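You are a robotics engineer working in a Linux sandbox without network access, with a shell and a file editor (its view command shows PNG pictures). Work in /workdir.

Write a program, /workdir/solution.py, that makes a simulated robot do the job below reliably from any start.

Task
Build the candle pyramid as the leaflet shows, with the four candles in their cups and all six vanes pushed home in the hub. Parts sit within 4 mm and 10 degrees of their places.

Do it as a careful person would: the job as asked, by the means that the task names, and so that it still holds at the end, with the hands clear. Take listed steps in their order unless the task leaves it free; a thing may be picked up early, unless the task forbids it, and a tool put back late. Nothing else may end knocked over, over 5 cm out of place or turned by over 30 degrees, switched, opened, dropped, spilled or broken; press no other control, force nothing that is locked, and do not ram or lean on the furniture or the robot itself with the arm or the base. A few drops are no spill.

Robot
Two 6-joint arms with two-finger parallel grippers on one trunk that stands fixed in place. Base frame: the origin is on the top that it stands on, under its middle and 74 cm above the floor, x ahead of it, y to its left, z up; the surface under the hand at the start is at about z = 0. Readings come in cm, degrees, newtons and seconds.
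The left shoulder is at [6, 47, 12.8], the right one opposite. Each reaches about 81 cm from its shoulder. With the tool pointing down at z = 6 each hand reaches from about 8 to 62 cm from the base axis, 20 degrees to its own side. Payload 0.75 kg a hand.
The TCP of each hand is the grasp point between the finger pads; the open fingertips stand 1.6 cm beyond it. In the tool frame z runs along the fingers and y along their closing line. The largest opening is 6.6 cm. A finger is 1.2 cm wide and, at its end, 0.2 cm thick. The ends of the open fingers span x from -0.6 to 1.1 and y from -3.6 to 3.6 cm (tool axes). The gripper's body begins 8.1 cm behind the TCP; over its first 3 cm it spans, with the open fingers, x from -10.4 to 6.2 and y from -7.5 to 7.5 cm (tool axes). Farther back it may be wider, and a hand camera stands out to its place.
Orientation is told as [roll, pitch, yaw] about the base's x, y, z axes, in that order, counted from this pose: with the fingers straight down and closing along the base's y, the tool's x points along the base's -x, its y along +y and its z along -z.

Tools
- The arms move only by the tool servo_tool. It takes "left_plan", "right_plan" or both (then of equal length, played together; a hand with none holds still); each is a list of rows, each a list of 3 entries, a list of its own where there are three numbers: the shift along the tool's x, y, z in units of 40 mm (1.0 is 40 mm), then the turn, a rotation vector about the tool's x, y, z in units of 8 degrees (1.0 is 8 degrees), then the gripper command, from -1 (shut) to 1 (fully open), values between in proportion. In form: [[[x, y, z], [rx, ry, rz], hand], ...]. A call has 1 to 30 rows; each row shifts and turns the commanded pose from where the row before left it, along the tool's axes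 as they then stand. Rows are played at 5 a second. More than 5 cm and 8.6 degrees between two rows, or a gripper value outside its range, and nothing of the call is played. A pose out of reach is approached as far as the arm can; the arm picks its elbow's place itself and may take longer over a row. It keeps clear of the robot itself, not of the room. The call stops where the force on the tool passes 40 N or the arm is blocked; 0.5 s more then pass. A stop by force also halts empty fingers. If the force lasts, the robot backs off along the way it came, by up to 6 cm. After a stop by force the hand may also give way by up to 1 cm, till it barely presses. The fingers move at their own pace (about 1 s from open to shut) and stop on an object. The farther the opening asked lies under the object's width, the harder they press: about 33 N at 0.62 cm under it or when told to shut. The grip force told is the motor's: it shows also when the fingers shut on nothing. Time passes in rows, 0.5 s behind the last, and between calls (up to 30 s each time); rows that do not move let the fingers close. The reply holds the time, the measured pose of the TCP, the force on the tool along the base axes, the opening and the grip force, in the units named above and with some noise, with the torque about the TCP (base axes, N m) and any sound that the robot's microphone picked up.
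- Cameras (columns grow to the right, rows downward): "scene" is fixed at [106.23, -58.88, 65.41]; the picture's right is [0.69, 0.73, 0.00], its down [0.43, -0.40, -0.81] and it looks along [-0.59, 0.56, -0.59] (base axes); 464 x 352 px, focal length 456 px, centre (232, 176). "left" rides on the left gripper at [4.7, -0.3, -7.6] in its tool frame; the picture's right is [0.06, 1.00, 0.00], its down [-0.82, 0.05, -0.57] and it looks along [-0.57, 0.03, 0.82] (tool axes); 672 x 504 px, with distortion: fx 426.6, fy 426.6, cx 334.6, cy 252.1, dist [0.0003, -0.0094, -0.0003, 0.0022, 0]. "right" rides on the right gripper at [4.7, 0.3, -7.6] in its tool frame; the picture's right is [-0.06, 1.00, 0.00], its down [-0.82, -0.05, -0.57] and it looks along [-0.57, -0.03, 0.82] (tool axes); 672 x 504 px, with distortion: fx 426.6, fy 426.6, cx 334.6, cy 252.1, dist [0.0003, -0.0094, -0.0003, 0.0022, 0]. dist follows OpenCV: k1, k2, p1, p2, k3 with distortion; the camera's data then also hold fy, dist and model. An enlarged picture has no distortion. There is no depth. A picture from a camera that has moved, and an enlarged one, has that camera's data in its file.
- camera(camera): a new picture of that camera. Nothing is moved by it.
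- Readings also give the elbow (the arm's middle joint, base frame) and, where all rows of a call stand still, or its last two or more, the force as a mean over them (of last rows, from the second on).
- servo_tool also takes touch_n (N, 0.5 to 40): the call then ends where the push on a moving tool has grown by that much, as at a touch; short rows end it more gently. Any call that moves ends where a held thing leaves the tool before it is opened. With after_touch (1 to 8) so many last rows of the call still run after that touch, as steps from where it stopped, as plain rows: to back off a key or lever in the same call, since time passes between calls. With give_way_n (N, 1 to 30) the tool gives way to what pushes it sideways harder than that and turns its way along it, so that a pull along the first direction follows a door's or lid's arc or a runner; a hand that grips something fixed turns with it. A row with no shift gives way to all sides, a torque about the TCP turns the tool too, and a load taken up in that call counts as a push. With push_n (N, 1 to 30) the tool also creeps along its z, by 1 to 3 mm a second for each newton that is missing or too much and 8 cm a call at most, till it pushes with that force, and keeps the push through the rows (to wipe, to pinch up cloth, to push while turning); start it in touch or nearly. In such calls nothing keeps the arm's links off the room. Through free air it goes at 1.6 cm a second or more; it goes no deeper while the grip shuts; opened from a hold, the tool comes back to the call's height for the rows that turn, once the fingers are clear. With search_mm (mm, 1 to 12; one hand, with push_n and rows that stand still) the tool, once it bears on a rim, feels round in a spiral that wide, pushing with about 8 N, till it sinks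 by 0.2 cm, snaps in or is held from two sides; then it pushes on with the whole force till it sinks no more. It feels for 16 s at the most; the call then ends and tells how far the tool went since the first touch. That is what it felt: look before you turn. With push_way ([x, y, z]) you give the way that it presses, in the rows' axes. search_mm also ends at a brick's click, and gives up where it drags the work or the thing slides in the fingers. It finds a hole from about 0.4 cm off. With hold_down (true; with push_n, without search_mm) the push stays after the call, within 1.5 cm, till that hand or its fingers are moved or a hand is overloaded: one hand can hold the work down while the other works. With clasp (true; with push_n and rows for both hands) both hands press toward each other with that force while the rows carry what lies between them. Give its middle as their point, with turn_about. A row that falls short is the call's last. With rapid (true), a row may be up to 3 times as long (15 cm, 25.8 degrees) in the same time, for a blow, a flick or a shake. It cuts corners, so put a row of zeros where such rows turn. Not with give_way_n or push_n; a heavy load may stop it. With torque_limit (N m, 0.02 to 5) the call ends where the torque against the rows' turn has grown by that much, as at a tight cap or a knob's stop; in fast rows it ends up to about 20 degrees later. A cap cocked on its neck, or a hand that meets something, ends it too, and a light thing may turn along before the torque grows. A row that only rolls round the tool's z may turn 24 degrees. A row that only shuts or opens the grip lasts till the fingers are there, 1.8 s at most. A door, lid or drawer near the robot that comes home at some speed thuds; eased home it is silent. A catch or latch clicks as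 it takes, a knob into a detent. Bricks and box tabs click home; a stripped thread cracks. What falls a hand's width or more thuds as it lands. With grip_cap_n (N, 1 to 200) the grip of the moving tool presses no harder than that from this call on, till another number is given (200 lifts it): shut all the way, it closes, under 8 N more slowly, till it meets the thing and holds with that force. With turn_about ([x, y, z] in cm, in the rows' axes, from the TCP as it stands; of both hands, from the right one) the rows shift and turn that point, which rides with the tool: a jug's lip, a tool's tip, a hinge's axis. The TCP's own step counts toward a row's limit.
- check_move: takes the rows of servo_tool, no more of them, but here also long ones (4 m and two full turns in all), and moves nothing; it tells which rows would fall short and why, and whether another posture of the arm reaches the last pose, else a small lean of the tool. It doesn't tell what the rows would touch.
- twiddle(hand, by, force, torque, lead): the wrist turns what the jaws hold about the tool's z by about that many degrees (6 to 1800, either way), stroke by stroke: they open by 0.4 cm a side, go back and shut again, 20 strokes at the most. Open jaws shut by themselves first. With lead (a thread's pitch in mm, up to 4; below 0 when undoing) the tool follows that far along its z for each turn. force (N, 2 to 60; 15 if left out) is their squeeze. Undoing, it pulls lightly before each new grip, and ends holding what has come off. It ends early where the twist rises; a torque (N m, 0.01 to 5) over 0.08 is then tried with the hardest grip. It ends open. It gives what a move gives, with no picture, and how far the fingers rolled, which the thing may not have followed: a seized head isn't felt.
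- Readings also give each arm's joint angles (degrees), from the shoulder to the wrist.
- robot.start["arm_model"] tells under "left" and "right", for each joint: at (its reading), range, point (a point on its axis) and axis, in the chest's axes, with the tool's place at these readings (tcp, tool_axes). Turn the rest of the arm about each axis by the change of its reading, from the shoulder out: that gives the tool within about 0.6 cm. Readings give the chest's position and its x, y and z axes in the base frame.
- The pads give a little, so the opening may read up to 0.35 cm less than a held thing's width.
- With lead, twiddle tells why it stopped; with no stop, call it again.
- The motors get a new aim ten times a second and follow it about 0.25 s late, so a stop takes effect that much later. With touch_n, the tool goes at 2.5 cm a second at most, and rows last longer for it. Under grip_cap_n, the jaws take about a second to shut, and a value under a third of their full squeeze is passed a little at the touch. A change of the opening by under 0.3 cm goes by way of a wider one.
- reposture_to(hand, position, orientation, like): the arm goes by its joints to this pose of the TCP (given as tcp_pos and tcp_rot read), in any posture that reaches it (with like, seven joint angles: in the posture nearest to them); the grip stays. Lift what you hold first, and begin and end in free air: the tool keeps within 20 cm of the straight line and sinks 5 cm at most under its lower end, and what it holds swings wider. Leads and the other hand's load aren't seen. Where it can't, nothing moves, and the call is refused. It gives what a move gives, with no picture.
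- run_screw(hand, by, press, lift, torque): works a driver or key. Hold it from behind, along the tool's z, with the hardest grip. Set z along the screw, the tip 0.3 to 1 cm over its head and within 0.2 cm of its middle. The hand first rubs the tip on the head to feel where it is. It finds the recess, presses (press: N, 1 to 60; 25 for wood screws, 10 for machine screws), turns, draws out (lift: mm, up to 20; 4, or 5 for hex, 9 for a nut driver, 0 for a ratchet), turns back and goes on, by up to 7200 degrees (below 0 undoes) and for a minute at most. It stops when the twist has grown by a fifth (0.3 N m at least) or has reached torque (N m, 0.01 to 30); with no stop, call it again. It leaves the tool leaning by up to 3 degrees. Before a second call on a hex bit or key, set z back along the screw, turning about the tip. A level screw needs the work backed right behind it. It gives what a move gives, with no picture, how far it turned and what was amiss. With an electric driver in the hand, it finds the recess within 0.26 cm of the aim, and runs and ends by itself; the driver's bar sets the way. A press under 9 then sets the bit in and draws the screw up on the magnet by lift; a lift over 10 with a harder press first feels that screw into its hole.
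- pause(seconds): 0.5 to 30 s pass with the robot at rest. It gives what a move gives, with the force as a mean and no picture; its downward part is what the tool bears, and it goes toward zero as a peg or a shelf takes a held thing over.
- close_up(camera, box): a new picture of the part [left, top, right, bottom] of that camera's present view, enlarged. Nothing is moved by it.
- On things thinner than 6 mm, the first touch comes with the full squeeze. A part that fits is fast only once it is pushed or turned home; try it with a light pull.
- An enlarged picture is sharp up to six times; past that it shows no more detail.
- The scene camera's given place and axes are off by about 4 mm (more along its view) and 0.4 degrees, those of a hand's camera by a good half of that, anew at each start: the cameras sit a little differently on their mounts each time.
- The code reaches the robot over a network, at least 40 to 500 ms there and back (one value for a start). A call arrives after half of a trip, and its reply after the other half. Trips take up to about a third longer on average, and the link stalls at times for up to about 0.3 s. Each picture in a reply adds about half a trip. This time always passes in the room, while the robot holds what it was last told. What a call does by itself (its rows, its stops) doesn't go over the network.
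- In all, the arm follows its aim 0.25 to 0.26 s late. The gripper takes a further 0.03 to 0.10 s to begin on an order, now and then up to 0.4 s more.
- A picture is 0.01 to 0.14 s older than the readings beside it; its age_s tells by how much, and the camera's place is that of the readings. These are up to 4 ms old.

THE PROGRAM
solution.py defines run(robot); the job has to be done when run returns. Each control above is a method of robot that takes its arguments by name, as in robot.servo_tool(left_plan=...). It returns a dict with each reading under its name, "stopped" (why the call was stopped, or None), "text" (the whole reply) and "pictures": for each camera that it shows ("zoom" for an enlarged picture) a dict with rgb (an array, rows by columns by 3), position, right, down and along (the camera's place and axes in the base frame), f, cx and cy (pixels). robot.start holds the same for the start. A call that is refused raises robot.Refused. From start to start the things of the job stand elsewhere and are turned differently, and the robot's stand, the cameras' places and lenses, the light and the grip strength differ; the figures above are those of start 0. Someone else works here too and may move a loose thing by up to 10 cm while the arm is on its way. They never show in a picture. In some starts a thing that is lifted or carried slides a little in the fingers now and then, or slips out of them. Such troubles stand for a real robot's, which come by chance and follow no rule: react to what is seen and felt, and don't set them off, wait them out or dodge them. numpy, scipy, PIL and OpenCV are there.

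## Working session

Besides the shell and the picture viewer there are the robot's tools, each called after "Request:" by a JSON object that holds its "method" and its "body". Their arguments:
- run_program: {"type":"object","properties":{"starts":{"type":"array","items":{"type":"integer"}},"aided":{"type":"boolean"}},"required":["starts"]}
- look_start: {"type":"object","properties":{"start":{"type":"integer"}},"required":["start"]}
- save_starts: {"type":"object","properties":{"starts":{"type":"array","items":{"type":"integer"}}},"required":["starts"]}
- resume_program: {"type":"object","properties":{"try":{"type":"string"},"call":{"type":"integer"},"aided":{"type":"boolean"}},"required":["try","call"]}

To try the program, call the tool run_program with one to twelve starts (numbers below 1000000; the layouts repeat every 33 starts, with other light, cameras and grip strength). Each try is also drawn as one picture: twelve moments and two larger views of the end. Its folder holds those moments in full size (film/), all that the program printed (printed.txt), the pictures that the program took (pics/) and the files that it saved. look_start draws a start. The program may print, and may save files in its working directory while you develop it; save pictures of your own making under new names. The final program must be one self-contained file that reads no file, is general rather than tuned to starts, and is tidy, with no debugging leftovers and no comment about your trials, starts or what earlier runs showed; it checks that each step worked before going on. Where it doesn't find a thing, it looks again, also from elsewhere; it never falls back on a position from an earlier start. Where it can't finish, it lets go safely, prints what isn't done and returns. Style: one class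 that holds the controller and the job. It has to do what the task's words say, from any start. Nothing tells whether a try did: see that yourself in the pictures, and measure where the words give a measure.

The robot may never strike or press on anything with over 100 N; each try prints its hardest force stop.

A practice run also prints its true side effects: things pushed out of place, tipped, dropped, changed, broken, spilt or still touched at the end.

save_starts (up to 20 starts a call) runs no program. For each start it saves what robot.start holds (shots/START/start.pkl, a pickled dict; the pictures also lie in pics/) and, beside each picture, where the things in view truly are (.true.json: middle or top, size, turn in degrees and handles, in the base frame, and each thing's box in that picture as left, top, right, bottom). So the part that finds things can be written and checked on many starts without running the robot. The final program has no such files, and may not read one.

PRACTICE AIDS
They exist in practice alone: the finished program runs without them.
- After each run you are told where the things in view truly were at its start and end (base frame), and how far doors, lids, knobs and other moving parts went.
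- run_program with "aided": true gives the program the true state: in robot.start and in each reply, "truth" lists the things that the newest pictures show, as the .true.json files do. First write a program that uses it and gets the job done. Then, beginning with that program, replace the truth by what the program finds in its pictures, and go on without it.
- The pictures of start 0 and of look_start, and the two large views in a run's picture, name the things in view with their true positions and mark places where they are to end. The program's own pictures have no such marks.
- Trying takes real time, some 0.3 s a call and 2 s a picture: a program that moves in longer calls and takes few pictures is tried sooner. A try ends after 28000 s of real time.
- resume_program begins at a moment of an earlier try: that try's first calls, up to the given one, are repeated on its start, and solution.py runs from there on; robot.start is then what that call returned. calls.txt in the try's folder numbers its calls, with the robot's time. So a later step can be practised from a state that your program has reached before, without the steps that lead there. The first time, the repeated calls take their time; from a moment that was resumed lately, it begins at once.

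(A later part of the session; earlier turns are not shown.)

```bash
cd /workdir; ls; wc -l src/*.py
```

```text
exp
m.png
m2.png
m_scene.png
mont.py
pics
runs
shots
solution.py
src
start0
tr.py
  183 src/a_geom.py
   60 src/a_kin.py
  101 src/a_parts.py
  171 src/b_view.py
  201 src/c_fit.py
  716 total
```

```bash
cd /workdir; cat src/a_geom.py src/a_kin.py
```

```text
"""Builds the candle pyramid of the leaflet with two soft arms and three cameras.

Lengths are in cm, angles in degrees unless a name says otherwise. A pose is a 4 x 4 matrix.
"""
from types import SimpleNamespace as Record

import cv2
import numpy as np

cv2.setNumThreads(1)
norm = np.linalg.norm
EX, EY, EZ = np.eye(3)


# ---------------------------------------------------------------- poses

def turn(axis, degrees):
    return cv2.Rodrigues(np.asarray(axis, float) * np.radians(degrees))[0]


def pose(rotation=None, place=(0, 0, 0)):
    T = np.eye(4)
    if rotation is not None:
        T[:3, :3] = rotation
    T[:3, 3] = place
    return T


def shift(x=0., y=0., z=0.):
    return pose(None, (x, y, z))


def spin(axis, degrees):
    return pose(turn(axis, degrees))


def inverse(T):
    return pose(T[:3, :3].T, -T[:3, :3].T @ T[:3, 3])


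def carry(T, points):
    return np.asarray(points, float) @ T[:3, :3].T + T[:3, 3]


def rotation_vector(R):
    """In radians."""
    return cv2.Rodrigues(np.ascontiguousarray(R[:3, :3]))[0].ravel()


def nudge(twist):
    """The pose of a small shift (cm) and turn (radians)."""
    return pose(cv2.Rodrigues(np.asarray(twist[3:], float))[0], twist[:3])


def unit(v):
    return v / np.maximum(norm(v, axis=-1, keepdims=True), 1e-12)


def cross(a, b):
    return a[..., [1, 2, 0]] * b[..., [2, 0, 1]] - a[..., [2, 0, 1]] * b[..., [1, 2, 0]]


def twists(T):
    """Maps a small shift and turn in T's own axes to a twist about the base's origin."""
    R = T[:3, :3]
    A = np.zeros((6, 6))
    A[:3, :3] = A[3:, 3:] = R
    A[:3, 3:] = cross(T[:3, 3], R.T).T
    return A


def angle_between(a, b):
    return float(np.degrees(np.arccos(np.clip(unit(a) @ unit(b), -1, 1))))


def heading(v):
    return float(np.degrees(np.arctan2(v[1], v[0])))


def wrap(degrees, period=360.):
    return (degrees + period / 2) % period - period / 2


def aim(azimuth, pitch, roll=0.):
    """Tool axes for fingers that point to this azimuth, this far below level; at roll 0 the camera is below."""
    return turn(EZ, azimuth) @ turn(EY, 90 + pitch) @ turn(EZ, roll)


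# ---------------------------------------------------------------- solids

PALE, RED, BRASS, WAX, DARK, WHITE, GREEN, BLACK, BOARD = range(9)
UNSEEN = -1


def loft(rings, material, at=None, creases=True, caps=(True, True), turned=False):
    """A solid through a stack of counter-clockwise rings: its edges, faces, convex slices and bounding box."""
    rings, at = np.asarray(rings, float), np.eye(4) if at is None else at
    low, high = rings.min((0, 1)), rings.max((0, 1))
    half = (high - low) / 2
    box = inverse(at @ shift(*(low + half))), np.r_[0, 0, half[2], half[0]] if turned else np.r_[half, 0]
    rings = carry(at, rings)
    count, sides = rings.shape[:2]
    following = np.roll(rings, -1, 1)
    walls = cross(following[1:] - rings[:-1], rings[1:] - following[:-1])
    areas = norm(walls, axis=2) / 2
    walls = unit(walls)
    ups = unit(cross(rings, following).sum(1))
    around = np.concatenate([np.tile(-ups[:1, None], (1, sides, 1)), walls, np.tile(ups[-1:, None], (1, sides, 1))])
    used = slice(0 if caps[0] else 1, count if caps[1] else count - 1)
    edges = np.concatenate([
        np.stack([rings, following, around[:-1], around[1:]], 2)[used].reshape(-1, 4, 3),
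        np.stack([rings[:-1], rings[1:], np.roll(walls, 1, 1), walls], 2).transpose(1, 0, 2, 3).reshape(-1, 4, 3)])
    sharp = creases & ((edges[:, 2] * edges[:, 3]).sum(1) < 0.83)
    faces = [(np.stack([rings[:-1], following[:-1], following[1:], rings[1:]], 2).reshape(-1, 4, 3),
              walls.reshape(-1, 3), areas.ravel())]
    for end, sign in ((0, -1), (-1, 1)):
        if caps[end]:
            middle = np.tile(rings[end].mean(0), (sides, 1))
            faces.append((np.stack([rings[end], following[end], middle, middle], 1), np.tile(sign * ups[end], (sides, 1)),
                          norm(cross(rings[end] - middle, following[end] - middle), axis=1) / 2))
    slices = []
    for k in range(count - 1):
        if (rings[k + 1].mean(0) - rings[k].mean(0)) @ ups[k] > 0.02:
            pick = np.linspace(0, sides, 12, endpoint=False).astype(int)
            normals = np.concatenate([walls[k, pick], [-ups[k], ups[k + 1]]])
            through = np.concatenate([rings[k, pick], [rings[k, 0], rings[k + 1, 0]]])
            corners = rings[k:k + 2].reshape(-1, 3)
            slices.append((normals, (normals * through).sum(1), corners.mean(0),
                           norm(corners - corners.mean(0), axis=1).max()))
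    return Record(edges=edges, sharp=sharp, faces=[np.concatenate(f) for f in zip(*faces)], slices=slices,
                  material=material, corners=rings.reshape(-1, 3), box=box)


def lathe(profile, material, at=None, sides=24, **options):
    """A turned solid; the profile's (radius, height) pairs run up its outside and down into a bore."""
    angles = np.arange(sides) * 2 * np.pi / sides
    rings = np.array([np.stack([r * np.cos(angles), r * np.sin(angles), np.full(sides, z)], 1) for r, z in profile])
    return loft(rings, material, at, turned=True, **options)


def rectangle(x0, x1, y0, y1, z):
    return [(x0, y0, z), (x1, y0, z), (x1, y1, z), (x0, y1, z)]


def block(xs, ys, zs, material, at=None, bevel=0.):
    if bevel:
        (x0, x1), (y0, y1), b = xs, ys, bevel
        rings = [[(x0 + b + i, y0 + i, z), (x1 - b - i, y0 + i, z), (x1 - i, y0 + b + i, z), (x1 - i, y1 - b - i, z),
                  (x1 - b - i, y1 - i, z), (x0 + b + i, y1 - i, z), (x0 + i, y1 - b - i, z), (x0 + i, y0 + b + i, z)]
                 for z, i in ((zs[0], b), (zs[0] + b, 0), (zs[1] - b, 0), (zs[1], b))]
    else:
        rings = [rectangle(*xs, *ys, z) for z in zs]
    return loft(rings, material, at, creases=not bevel)


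def bore(profile, at=None, sides=24):
    """The rims of a hole in a face, from its mouth inward."""
    (r, z), (_, depth) = profile[0], profile[-1]
    solid = lathe([(r + .05, z)] + profile + [(profile[-1][0], depth - .1)], UNSEEN, at, sides, caps=(False, False))
    rims = len(profile) * sides
    solid.edges, solid.sharp = solid.edges[:rims], np.ones(rims, bool)
    return solid


def shape(solids, dots=260):
    """Joins solids into a model: edges to fit, coloured dots on its skin, slices that hide things."""
    quads, normals, areas = (np.concatenate([s.faces[k] for s in solids]) for k in range(3))
    materials = np.concatenate([np.full(len(s.faces[2]), s.material) for s in solids])
    share = areas * (materials != UNSEEN) * np.where(np.isin(materials, (RED, GREEN)), 3, 1)
    random = np.random.default_rng(0)
    pick = np.searchsorted(np.cumsum(share), (np.arange(dots) + .5) / dots * share.sum())
    a, b = random.uniform(.12, .88, (2, dots, 1))
    q = quads[pick]
    slices = [np.array(column) for column in zip(*[piece for s in solids for piece in s.slices])]
    corners = np.concatenate([s.corners for s in solids])
    middle = (corners.min(0) + corners.max(0)) / 2
    frames, sizes = (np.array(column) for column in zip(*[s.box for s in solids if s.material != UNSEEN]))
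    return Record(edges=np.concatenate([s.edges for s in solids]), sharp=np.concatenate([s.sharp for s in solids]),
                  edge_material=np.concatenate([np.full(len(s.edges), s.material) for s in solids]),
                  dots=(q[:, 0] * (1 - a) + q[:, 1] * a) * (1 - b * b) + (q[:, 3] * (1 - a) + q[:, 2] * a) * b * b,
                  dot_normals=normals[pick], dot_material=materials[pick], corners=corners,
                  planes=slices[0], levels=slices[1], centres=slices[2], radii=slices[3],
                  box_frames=frames, box_sizes=sizes, middle=middle, radius=norm(corners - middle, axis=1).max())


# ---------------------------------------------------------------- the arm's joints

UPPER_ARM, ELBOW_OFFSET, FOREARM, HAND_LENGTH = 30., 5.955, 30., 19.97
JOINT_LOW = np.array([-175, -104, 2, -175, -105, -175.])
JOINT_HIGH = np.array([175, 70, 178, 175, 126, 175.])
JOINT_AXES = (2, 1, 1, 2, 1, 2)
JOINT_OFFSETS = np.array([(0, 0, 0), (0, 0, 0), (ELBOW_OFFSET, 0, UPPER_ARM), (0, 0, FOREARM), (0, 0, 0), (0, 0, 0)])


def joint_frames(shoulder, q):
    """The frame after each of the six joints, and the tool's."""
    frames, T = [], shift(*shoulder)
    for axis, offset, angle in zip(JOINT_AXES, JOINT_OFFSETS, q):
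        T = T @ pose(turn(np.eye(3)[axis], angle), offset)
        frames.append(T)
    return frames + [T @ shift(z=HAND_LENGTH)]


def tool_pose(shoulder, q):
    return joint_frames(shoulder, q)[-1]


def joint_twists(frames):
    """The tool's twist for one radian of each joint, as columns."""
    axes = np.array([T[:3, axis] for T, axis in zip(frames, JOINT_AXES)])
    return np.concatenate([cross(np.array([T[:3, 3] for T in frames[:6]]), axes), axes], 1).T


def joint_angles(shoulder, T, like=None):
    """The joints for a tool pose, elbow up, with the wrist nearest to like or else bent down; None out of reach."""
    wrist = T[:3, 3] - HAND_LENGTH * T[:3, 2] - shoulder
    upper, reach = np.hypot(UPPER_ARM, ELBOW_OFFSET), norm(wrist)
    if not 12 < reach < upper + FOREARM:
        return None
    bend = np.degrees(np.arccos((reach ** 2 - upper ** 2 - FOREARM ** 2) / (2 * upper * FOREARM)))
    raised = np.degrees(np.arccos((reach ** 2 + upper ** 2 - FOREARM ** 2) / (2 * upper * reach)))
    lean = np.degrees(np.arctan2(ELBOW_OFFSET, UPPER_ARM))
    waist, lift, elbow = heading(wrist), angle_between(wrist, EZ) - raised - lean, bend + lean
    R = (turn(EZ, waist) @ turn(EY, lift + elbow)).T @ T[:3, :3]
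    roll, flex, twist = heading(R[:, 2]), angle_between(R[:, 2], EZ), heading((-R[2, 0], R[2, 1]))
    q = np.array([waist, lift, elbow, roll, flex, twist])
    flipped = np.array([waist, lift, elbow, wrap(roll + 180), -flex, wrap(twist + 180)])
    if like is None:
        return q
    for angles in (q, flipped):
        angles[[3, 5]] = like[[3, 5]] + wrap(angles[[3, 5]] - like[[3, 5]])
    return q if norm(q - like) <= norm(flipped - like) else flipped


def read_pose(reply, hand):
    roll, pitch, yaw = reply[hand + '_tcp_rot']
    return pose(turn(EZ, yaw) @ turn(EY, pitch) @ turn(EX, roll) @ np.diag([-1., 1, -1]), reply[hand + '_tcp_pos'])


def read_joints(reply, hand):
    """The six joint angles, the left arm's counted the same way round as the right arm's."""
    mirror = -1 if hand == 'left' else 1
    return np.array(reply[hand + '_joint angles'], float)[[0, 1, 3, 4, 5, 6]] * [mirror, 1, 1, mirror, 1, mirror]
```

```bash
cd /workdir; cat src/a_parts.py
```

```text
# ---------------------------------------------------------------- the things of the job

BOARD_TOP, TABLE_EDGE = 1.4, 20.
POST_X, CUP_XY, POST_LENGTH, SHAFT_LENGTH, TENON = 6.2, 4.667, 13.7, 17., 1.3
CUPS = [(x * CUP_XY, y * CUP_XY) for x in (-1, 1) for y in (-1, 1)]
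HOLDERS = [(-11.15, y) for y in (-36.1, -31.3, -26.5, -21.7)]
SOCKETS = [spin(EZ, 60 * k) @ shift(2.8, 0, 3.6) @ spin(EY, -8) @ spin(EX, 30) for k in range(6)]
PALM = [((-2.7, 3.2), (-7.5, 7.5), (-9.8, -6.9)), ((-3.3, 1.9), (-2.2, 2.2), (-14.5, -9.8)),
        ((-2.8, 2.8), (-3, 3), (-23, -14.5)), ((3.2, 6.3), (-1.2, 1.2), (-9.2, -7.1)),
        ((-10.6, -5.6), (-2.2, 2.2), (-12.3, -7.7)), ((-7, -3.3), (-1.5, 1.5), (-14.5, -11.5))]


def tube(radius, heights, mouth, hole, material, at=None):
    """An upright tube with a chamfered mouth."""
    low, high = heights
    return lathe([(radius, low), (radius, high), (mouth, high), (hole, high + hole - mouth), (hole, low)],
                 material, at, caps=(True, False))


def foot_model():
    solids = [lathe([(8.68, .2), (8.68, .5), (8.3, 1.6)], DARK, sides=64), tube(.89, (1.6, 2.6), .56, .45, BRASS)]
    solids += [tube(1.1, (1.6, 3), .63, .52, PALE, shift(x)) for x in (-POST_X, POST_X)]
    for x, y in CUPS:
        solids += [tube(1.05, (1.65, 3), .85, .75, BRASS, shift(x, y)), bore([(1.5, 1.65)], shift(x, y))]
    return shape(solids)


def turntable_model():
    tiers = [(1.02, 2), (.6, 2.73)], [(.8, 2.73), (.5, 3.44)], [(.61, 3.44), (.18, 4.8)]
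    return shape([lathe([(4, 0), (4, 1)], PALE, sides=48), lathe([(4, 1), (4, 1.4)], WHITE, sides=48),
                  tube(.89, (1.4, 4.4), .65, .45, RED)]
                 + [lathe(tier, GREEN, shift(x)) for x in (-2.8, 2.8) for tier in tiers])


def post_model():
    half = [(.48, 3.06), (.78, 4.7), (.56, 6.21)]
    turned = half + [(.85, POST_LENGTH / 2)] + [(r, POST_LENGTH - z) for r, z in half[::-1]]
    solids = [lathe(turned, PALE, creases=False, caps=(False, False))]
    for end in (np.eye(4), shift(z=POST_LENGTH) @ spin(EX, 180)):
        solids += [lathe([(.4, 0), (.5, .1), (.5, TENON)], PALE, end, creases=False),
                   block((-.79, .79), (-.79, .79), (TENON, 3.06), RED, end, bevel=.07)]
    return shape(solids)


def yoke_model():
    holes = [bore([(r, 1.2)], face @ shift(x)) for x, r in ((-POST_X, .55), (0, .44), (POST_X, .55))
             for face in (np.eye(4), shift(z=1.2) @ spin(EX, 180))]
    return shape([block((-7.8, 7.8), (-1.2, 1.2), (0, 1.2), DARK)] + holes)


def shaft_model():
    return shape([lathe([(.34, 0), (.4, .06), (.4, SHAFT_LENGTH - .06), (.34, SHAFT_LENGTH)], BRASS, creases=False)])


def candle_model():
    return shape([lathe([(.6, 0), (.69, .1), (.69, 4.8), (.46, 5.02)], WAX, creases=False)])


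def hub_model():
    solids = [lathe([(1.04, 0), (1.04, 2.5)], BRASS), lathe([(1.4, 2.5), (1.4, 3.7), (.75, 4)], PALE),
              lathe([(.78, 4), (.52, 4.35), (.8, 5.22), (.17, 6)], RED, creases=False)]
    for socket in SOCKETS:
        mouth = loft([rectangle(-.43 - k, .43 + k, -.63 - k, .63 + k, z) for k, z in ((.05, 0), (0, 0), (0, -.1))],
                     UNSEEN, socket @ spin(EY, 90), caps=(False, False))
        mouth.edges, mouth.sharp = mouth.edges[:4], np.ones(4, bool)
        solids += [block((-1.7, 0), (-.78, .78), (-.58, .58), PALE, socket), mouth]
    return shape(solids)


def vane_model():
    side = [(1.6, -.6), (4, -1.5), (7, -1.5), (7.48, -1.3), (7.68, -.82)]
    outline = side + [(x, -y) for x, y in side[::-1]]
    return shape([block((-TENON, 0), (-.5, .5), (-.3, .3), PALE), block((0, 1.6), (-.7, .7), (-.7, .7), RED, bevel=.085),
                  loft([[(x, y, z) for x, y in outline] for z in (-.1, .1)], PALE)])


def board_model():
    """The board with its candle holders and the shaft's cradles; the origin is on the table under its middle."""
    solids = [block((-16.5, 16.5), (-41, 41), (0, BOARD_TOP), BOARD)]
    solids += [tube(1.17, (BOARD_TOP, 2.35), .82, .78, PALE, shift(*at)) for at in HOLDERS]
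    solids += [block((-5.45, -2.85), (y - .5, y + .5), (BOARD_TOP, 2.6), PALE) for y in (-33.3, -20.9)]
    return shape(solids)


def stand_model():
    """The leaflet's stand; the origin is under the middle of its lower edge."""
    return shape([block((-.4, 0), (-20.5, 20.5), (0, 31.5), WHITE, spin(EY, -35))])


def finger_model(side):
    """A finger whose tip touches the plane y = 0 from this side."""
    rings = [rectangle(x0, x1, *sorted((side * y0, side * y1)), z)
             for x0, x1, y0, y1, z in ((-2.3, 2, .67, 2.67, -4), (-.11, .85, .02, .14, 1.72))]
    return shape([loft(rings, BLACK, creases=False)], dots=60)


def palm_model():
    """The gripper behind the fingers: rail, motor, wrist, and the cameras on both sides."""
    return shape([block(*box, BLACK) for box in PALM])
```

```bash
cd /workdir; cat src/b_view.py
```

```text
# ---------------------------------------------------------------- pictures

def project(view, points):
    """Pixels and depths of points given in the camera's axes."""
    depth = np.maximum(points[..., 2], .5)
    x, y = points[..., 0] / depth, points[..., 1] / depth
    if view.dist is not None:
        k1, k2, p1, p2, k3 = view.dist
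        r2 = np.minimum(x * x + y * y, 1.5)
        radial = 1 + r2 * (k1 + r2 * (k2 + r2 * k3))
        x, y = (x * radial + 2 * p1 * x * y + p2 * (r2 + 2 * x * x), y * radial + p1 * (r2 + 2 * y * y) + 2 * p2 * x * y)
    return np.stack([view.cx + view.f * x, view.cy + view.fy * y], -1)


def picture_pose(picture):
    u, _, vt = np.linalg.svd(np.array([picture['right'], picture['down'], picture['along']], float).T)
    return pose(u @ vt, picture['position'])


def make_view(picture, cast=(0., 0.)):
    rgb = np.ascontiguousarray(picture['rgb'][..., :3])
    return Record(rgb=rgb, size=np.array(rgb.shape[1::-1]), f=picture['f'], fy=picture.get('fy', picture['f']),
                  cx=picture['cx'] - .5, cy=picture['cy'] - .5, dist=picture.get('dist'), cast=cast)


def sight_lines(view, pixels):
    return unit(np.c_[(pixels - (view.cx, view.cy)) / (view.f, view.fy), np.ones(len(pixels))])


def inside(view, pixels, margin=0.):
    return ((pixels >= margin) & (pixels <= view.size - 1 - margin)).all(-1)


def gather_slices(placed):
    """The convex slices of (model, pose) pairs, in the axes in which the poses are given."""
    planes = [m.planes @ T[:3, :3].T for m, T in placed]
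    return Record(planes=np.concatenate(planes),
                  levels=np.concatenate([m.levels + p @ T[:3, 3] for (m, T), p in zip(placed, planes)]),
                  centres=np.concatenate([carry(T, m.centres) for m, T in placed]),
                  radii=np.concatenate([m.radii for m, _ in placed]))


def hidden(points, slices):
    """Which points a camera at the origin cannot see for the slices."""
    reach = norm(points, axis=1)
    rays = points / reach[:, None]
    along = rays @ slices.centres.T
    near = ((slices.centres ** 2).sum(1) - along ** 2 < slices.radii ** 2) & (along - slices.radii < reach[:, None])
    ray, piece = np.nonzero(near)
    rate = (slices.planes[piece] @ rays[ray, :, None])[..., 0]
    meet = (slices.levels[piece] - .012) / np.where(np.abs(rate) < 1e-9, 1e-9, rate)
    enter = np.where(rate < 0, meet, 0).max(1, initial=0)
    leave = np.minimum(np.where(rate >= 0, meet, np.inf).min(1, initial=np.inf), reach[ray] - .03)
    out = np.zeros(len(points), bool)
    out[ray[enter < leave]] = True
    return out


def edge_points(view, model, T, slices, most=220, spacing=3.):
    """Evenly spread points on the visible edges of a model whose pose in the camera's axes is T."""
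    eye = inverse(T)[:3, 3]
    edges = model.edges
    sight = unit(eye - edges[:, 0])
    facing = (edges[:, 2:] * sight[:, None]).sum(2)
    outline = (facing[:, 0] > 0) != (facing[:, 1] > 0)
    index = np.nonzero(outline | (model.sharp & (facing.min(1) > .12)))[0]
    ends = carry(T, edges[index, :2])
    pixels = project(view, ends)
    seen = (ends[..., 2].min(1) > 1) & (pixels.max(1) > 0).all(1) & (pixels.min(1) < view.size).all(1)
    length = np.minimum(norm(pixels[:, 1] - pixels[:, 0], axis=1), view.size[0]) * seen
    total = np.cumsum(length)
    count = int(min(most, total[-1] / spacing)) if len(total) else 0
    if count < 1:
        return None
    marks = (np.arange(count) + .5) / count * total[-1]
    k = np.searchsorted(total, marks)
    part = ((total[k] - marks) / length[k])[:, None]
    points = ends[k, 0] * part + ends[k, 1] * (1 - part)
    keep = inside(view, project(view, points), 2)
    possible = keep.sum()
    if slices is not None:
        keep[keep] = ~hidden(points[keep], slices)
    if not keep.any():
        return None
    k, points, part = k[keep], points[keep], part[keep]
    way = unit(pixels[k, 1] - pixels[k, 0])
    normals = np.stack([way[:, 1], -way[:, 0]], 1)
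    edge = index[k]
    outward = project(view, points + .02 * (edges[edge, 2] + edges[edge, 3]) @ T[:3, :3].T) - project(view, points)
    normals *= np.where((outward * normals).sum(1) < 0, -1, 1)[:, None]
    return Record(local=carry(inverse(T), points), normals=normals, outline=outline[edge], edge=edge, part=part,
                  material=model.edge_material[edge], step=total[-1] / count, share=len(k) / max(possible, 1))


def pixel_rates(view, points):
    """How pixels move with a small shift and turn of their points, all in the camera's axes: n x 2 x 6."""
    x, y, z = points.T
    zero, x, y = np.zeros_like(z), x / z, y / z
    return view.f * np.stack([np.stack([1 / z, zero, -x / z, -x * y, 1 + x * x, -y], 1),
                              np.stack([zero, 1 / z, -y / z, -1 - y * y, x * y, x], 1)], 1)


def edge_profiles(view, pixels, normals, reach):
    """Colour contrast across each edge point, at every half pixel up to reach on both sides."""
    offsets = np.arange(-2 * reach - 2, 2 * reach + 3) / 2
    along = np.stack([-normals[:, 1], normals[:, 0]], 1)
    spots = (pixels[:, None, None] + offsets[None, None, :, None] * normals[:, None, None]
             + np.array([-1.2, 0, 1.2])[None, :, None, None] * along[:, None, None]).astype(np.float32)
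    colours = cv2.remap(view.tone, spots.reshape(-1, len(offsets), 2), None, cv2.INTER_LINEAR,
                        borderMode=cv2.BORDER_REPLICATE).reshape(len(pixels), 3, len(offsets), 3).mean(1)
    return offsets[1:-1], norm(colours[:, 2:] - colours[:, :-2], axis=2)


def edge_peaks(offsets, contrast):
    """Places and strengths of the contrast's peaks; strength 0 where there is none."""
    before, here, after = contrast[:, :-2], contrast[:, 1:-1], contrast[:, 2:]
    peak = (here > before) & (here >= after)
    places = offsets[1:-1] + .25 * (after - before) / np.where(peak, 2 * here - before - after, np.inf)
    return places, here * peak


def tone_of(rgb):
    """The picture in channels in which a change of hue counts for more than a shadow."""
    root = np.sqrt(cv2.GaussianBlur(rgb, (0, 0), .6).astype(np.float32) + 8)
    return cv2.transform(root, np.array([[.33, .33, .33], [1, -1, 0], [.4, .4, -.8]], np.float32))


def tints(rgb):
    """How much redder than green, and how much greener than blue, as logarithms."""
    logs = np.log(rgb.astype(np.float32) + 6)
    return logs[..., 0] - logs[..., 1], logs[..., 1] - logs[..., 2]


# For each material the soft limits of its hue, its saturation (the board's is 0.55) and its brightness.
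ANY = -999, -998, 998, 999
COLOURS = {PALE: ((-25, 0, 32, 42), (.03, .1, .4, .62), (30, 70, 998, 999)),
           RED: ((54, 68, 105, 125), (.25, .5, 998, 999), (12, 30, 998, 999)),
           BRASS: ((-10, 5, 30, 42), (.62, .9, 998, 999), ANY),
           WAX: ((-8, 3, 26, 34), (.75, 1.05, 998, 999), (30, 60, 998, 999)),
           DARK: ((33, 41, 58, 68), (.18, .32, 1, 1.3), (20, 45, 998, 999)),
           WHITE: (ANY, (-2, -1, .13, .26), (80, 140, 998, 999)),
           GREEN: ((-110, -80, -22, -8), (.2, .45, 998, 999), (10, 25, 998, 999)),
           BLACK: (ANY, ANY, (-2, -1, 55, 95)),
           BOARD: ((12, 21, 32, 40), (.33, .48, .8, 1.05), (30, 70, 998, 999))}
COLOUR_TABLES = [np.array([np.interp(steps, COLOURS[m][k], (0, 1, 1, 0)) for m in sorted(COLOURS)], np.float32).T
                 for k, steps in enumerate((np.arange(-180, 181), np.arange(361) / 100, np.arange(256)))]
TELLING = np.array([.35, 1, .5, 1, 1, .7, 1, 1, 1])


def material_chances(view, materials=slice(None)):
    rgb = cv2.GaussianBlur(view.rgb, (0, 0), .7)
    red, yellow = tints(rgb)
    red, yellow = red - view.cast[0], yellow - view.cast[1]
    steps = np.degrees(np.arctan2(red, yellow)) + 180, np.minimum(np.hypot(red, yellow) * 100, 360), rgb.max(2)
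    hue, saturation, brightness = (t[:, materials][s.astype(np.int32)] for t, s in zip(COLOUR_TABLES, steps))
    return hue * saturation * brightness


def window(view, pixels, margin, scale=1.):
    """The part of a view round these pixels, made ready for fitting; None if next to nothing is left."""
    low = np.clip(pixels.min(0) - margin, 0, view.size).astype(int)
    high = np.clip(pixels.max(0) + margin, 0, view.size).astype(int)
    size = ((high - low) * scale).astype(int)
    if size.min() < 20:
        return None
    rgb = cv2.resize(view.rgb[low[1]:high[1], low[0]:high[0]], tuple(size), interpolation=cv2.INTER_AREA)
    kx, ky = size / (high - low)
    return Record(rgb=rgb, size=size, f=view.f * kx, fy=view.fy * ky, cx=(view.cx + .5 - low[0]) * kx - .5,
                  cy=(view.cy + .5 - low[1]) * ky - .5, dist=view.dist, cast=view.cast, tone=tone_of(rgb), maps={})
```

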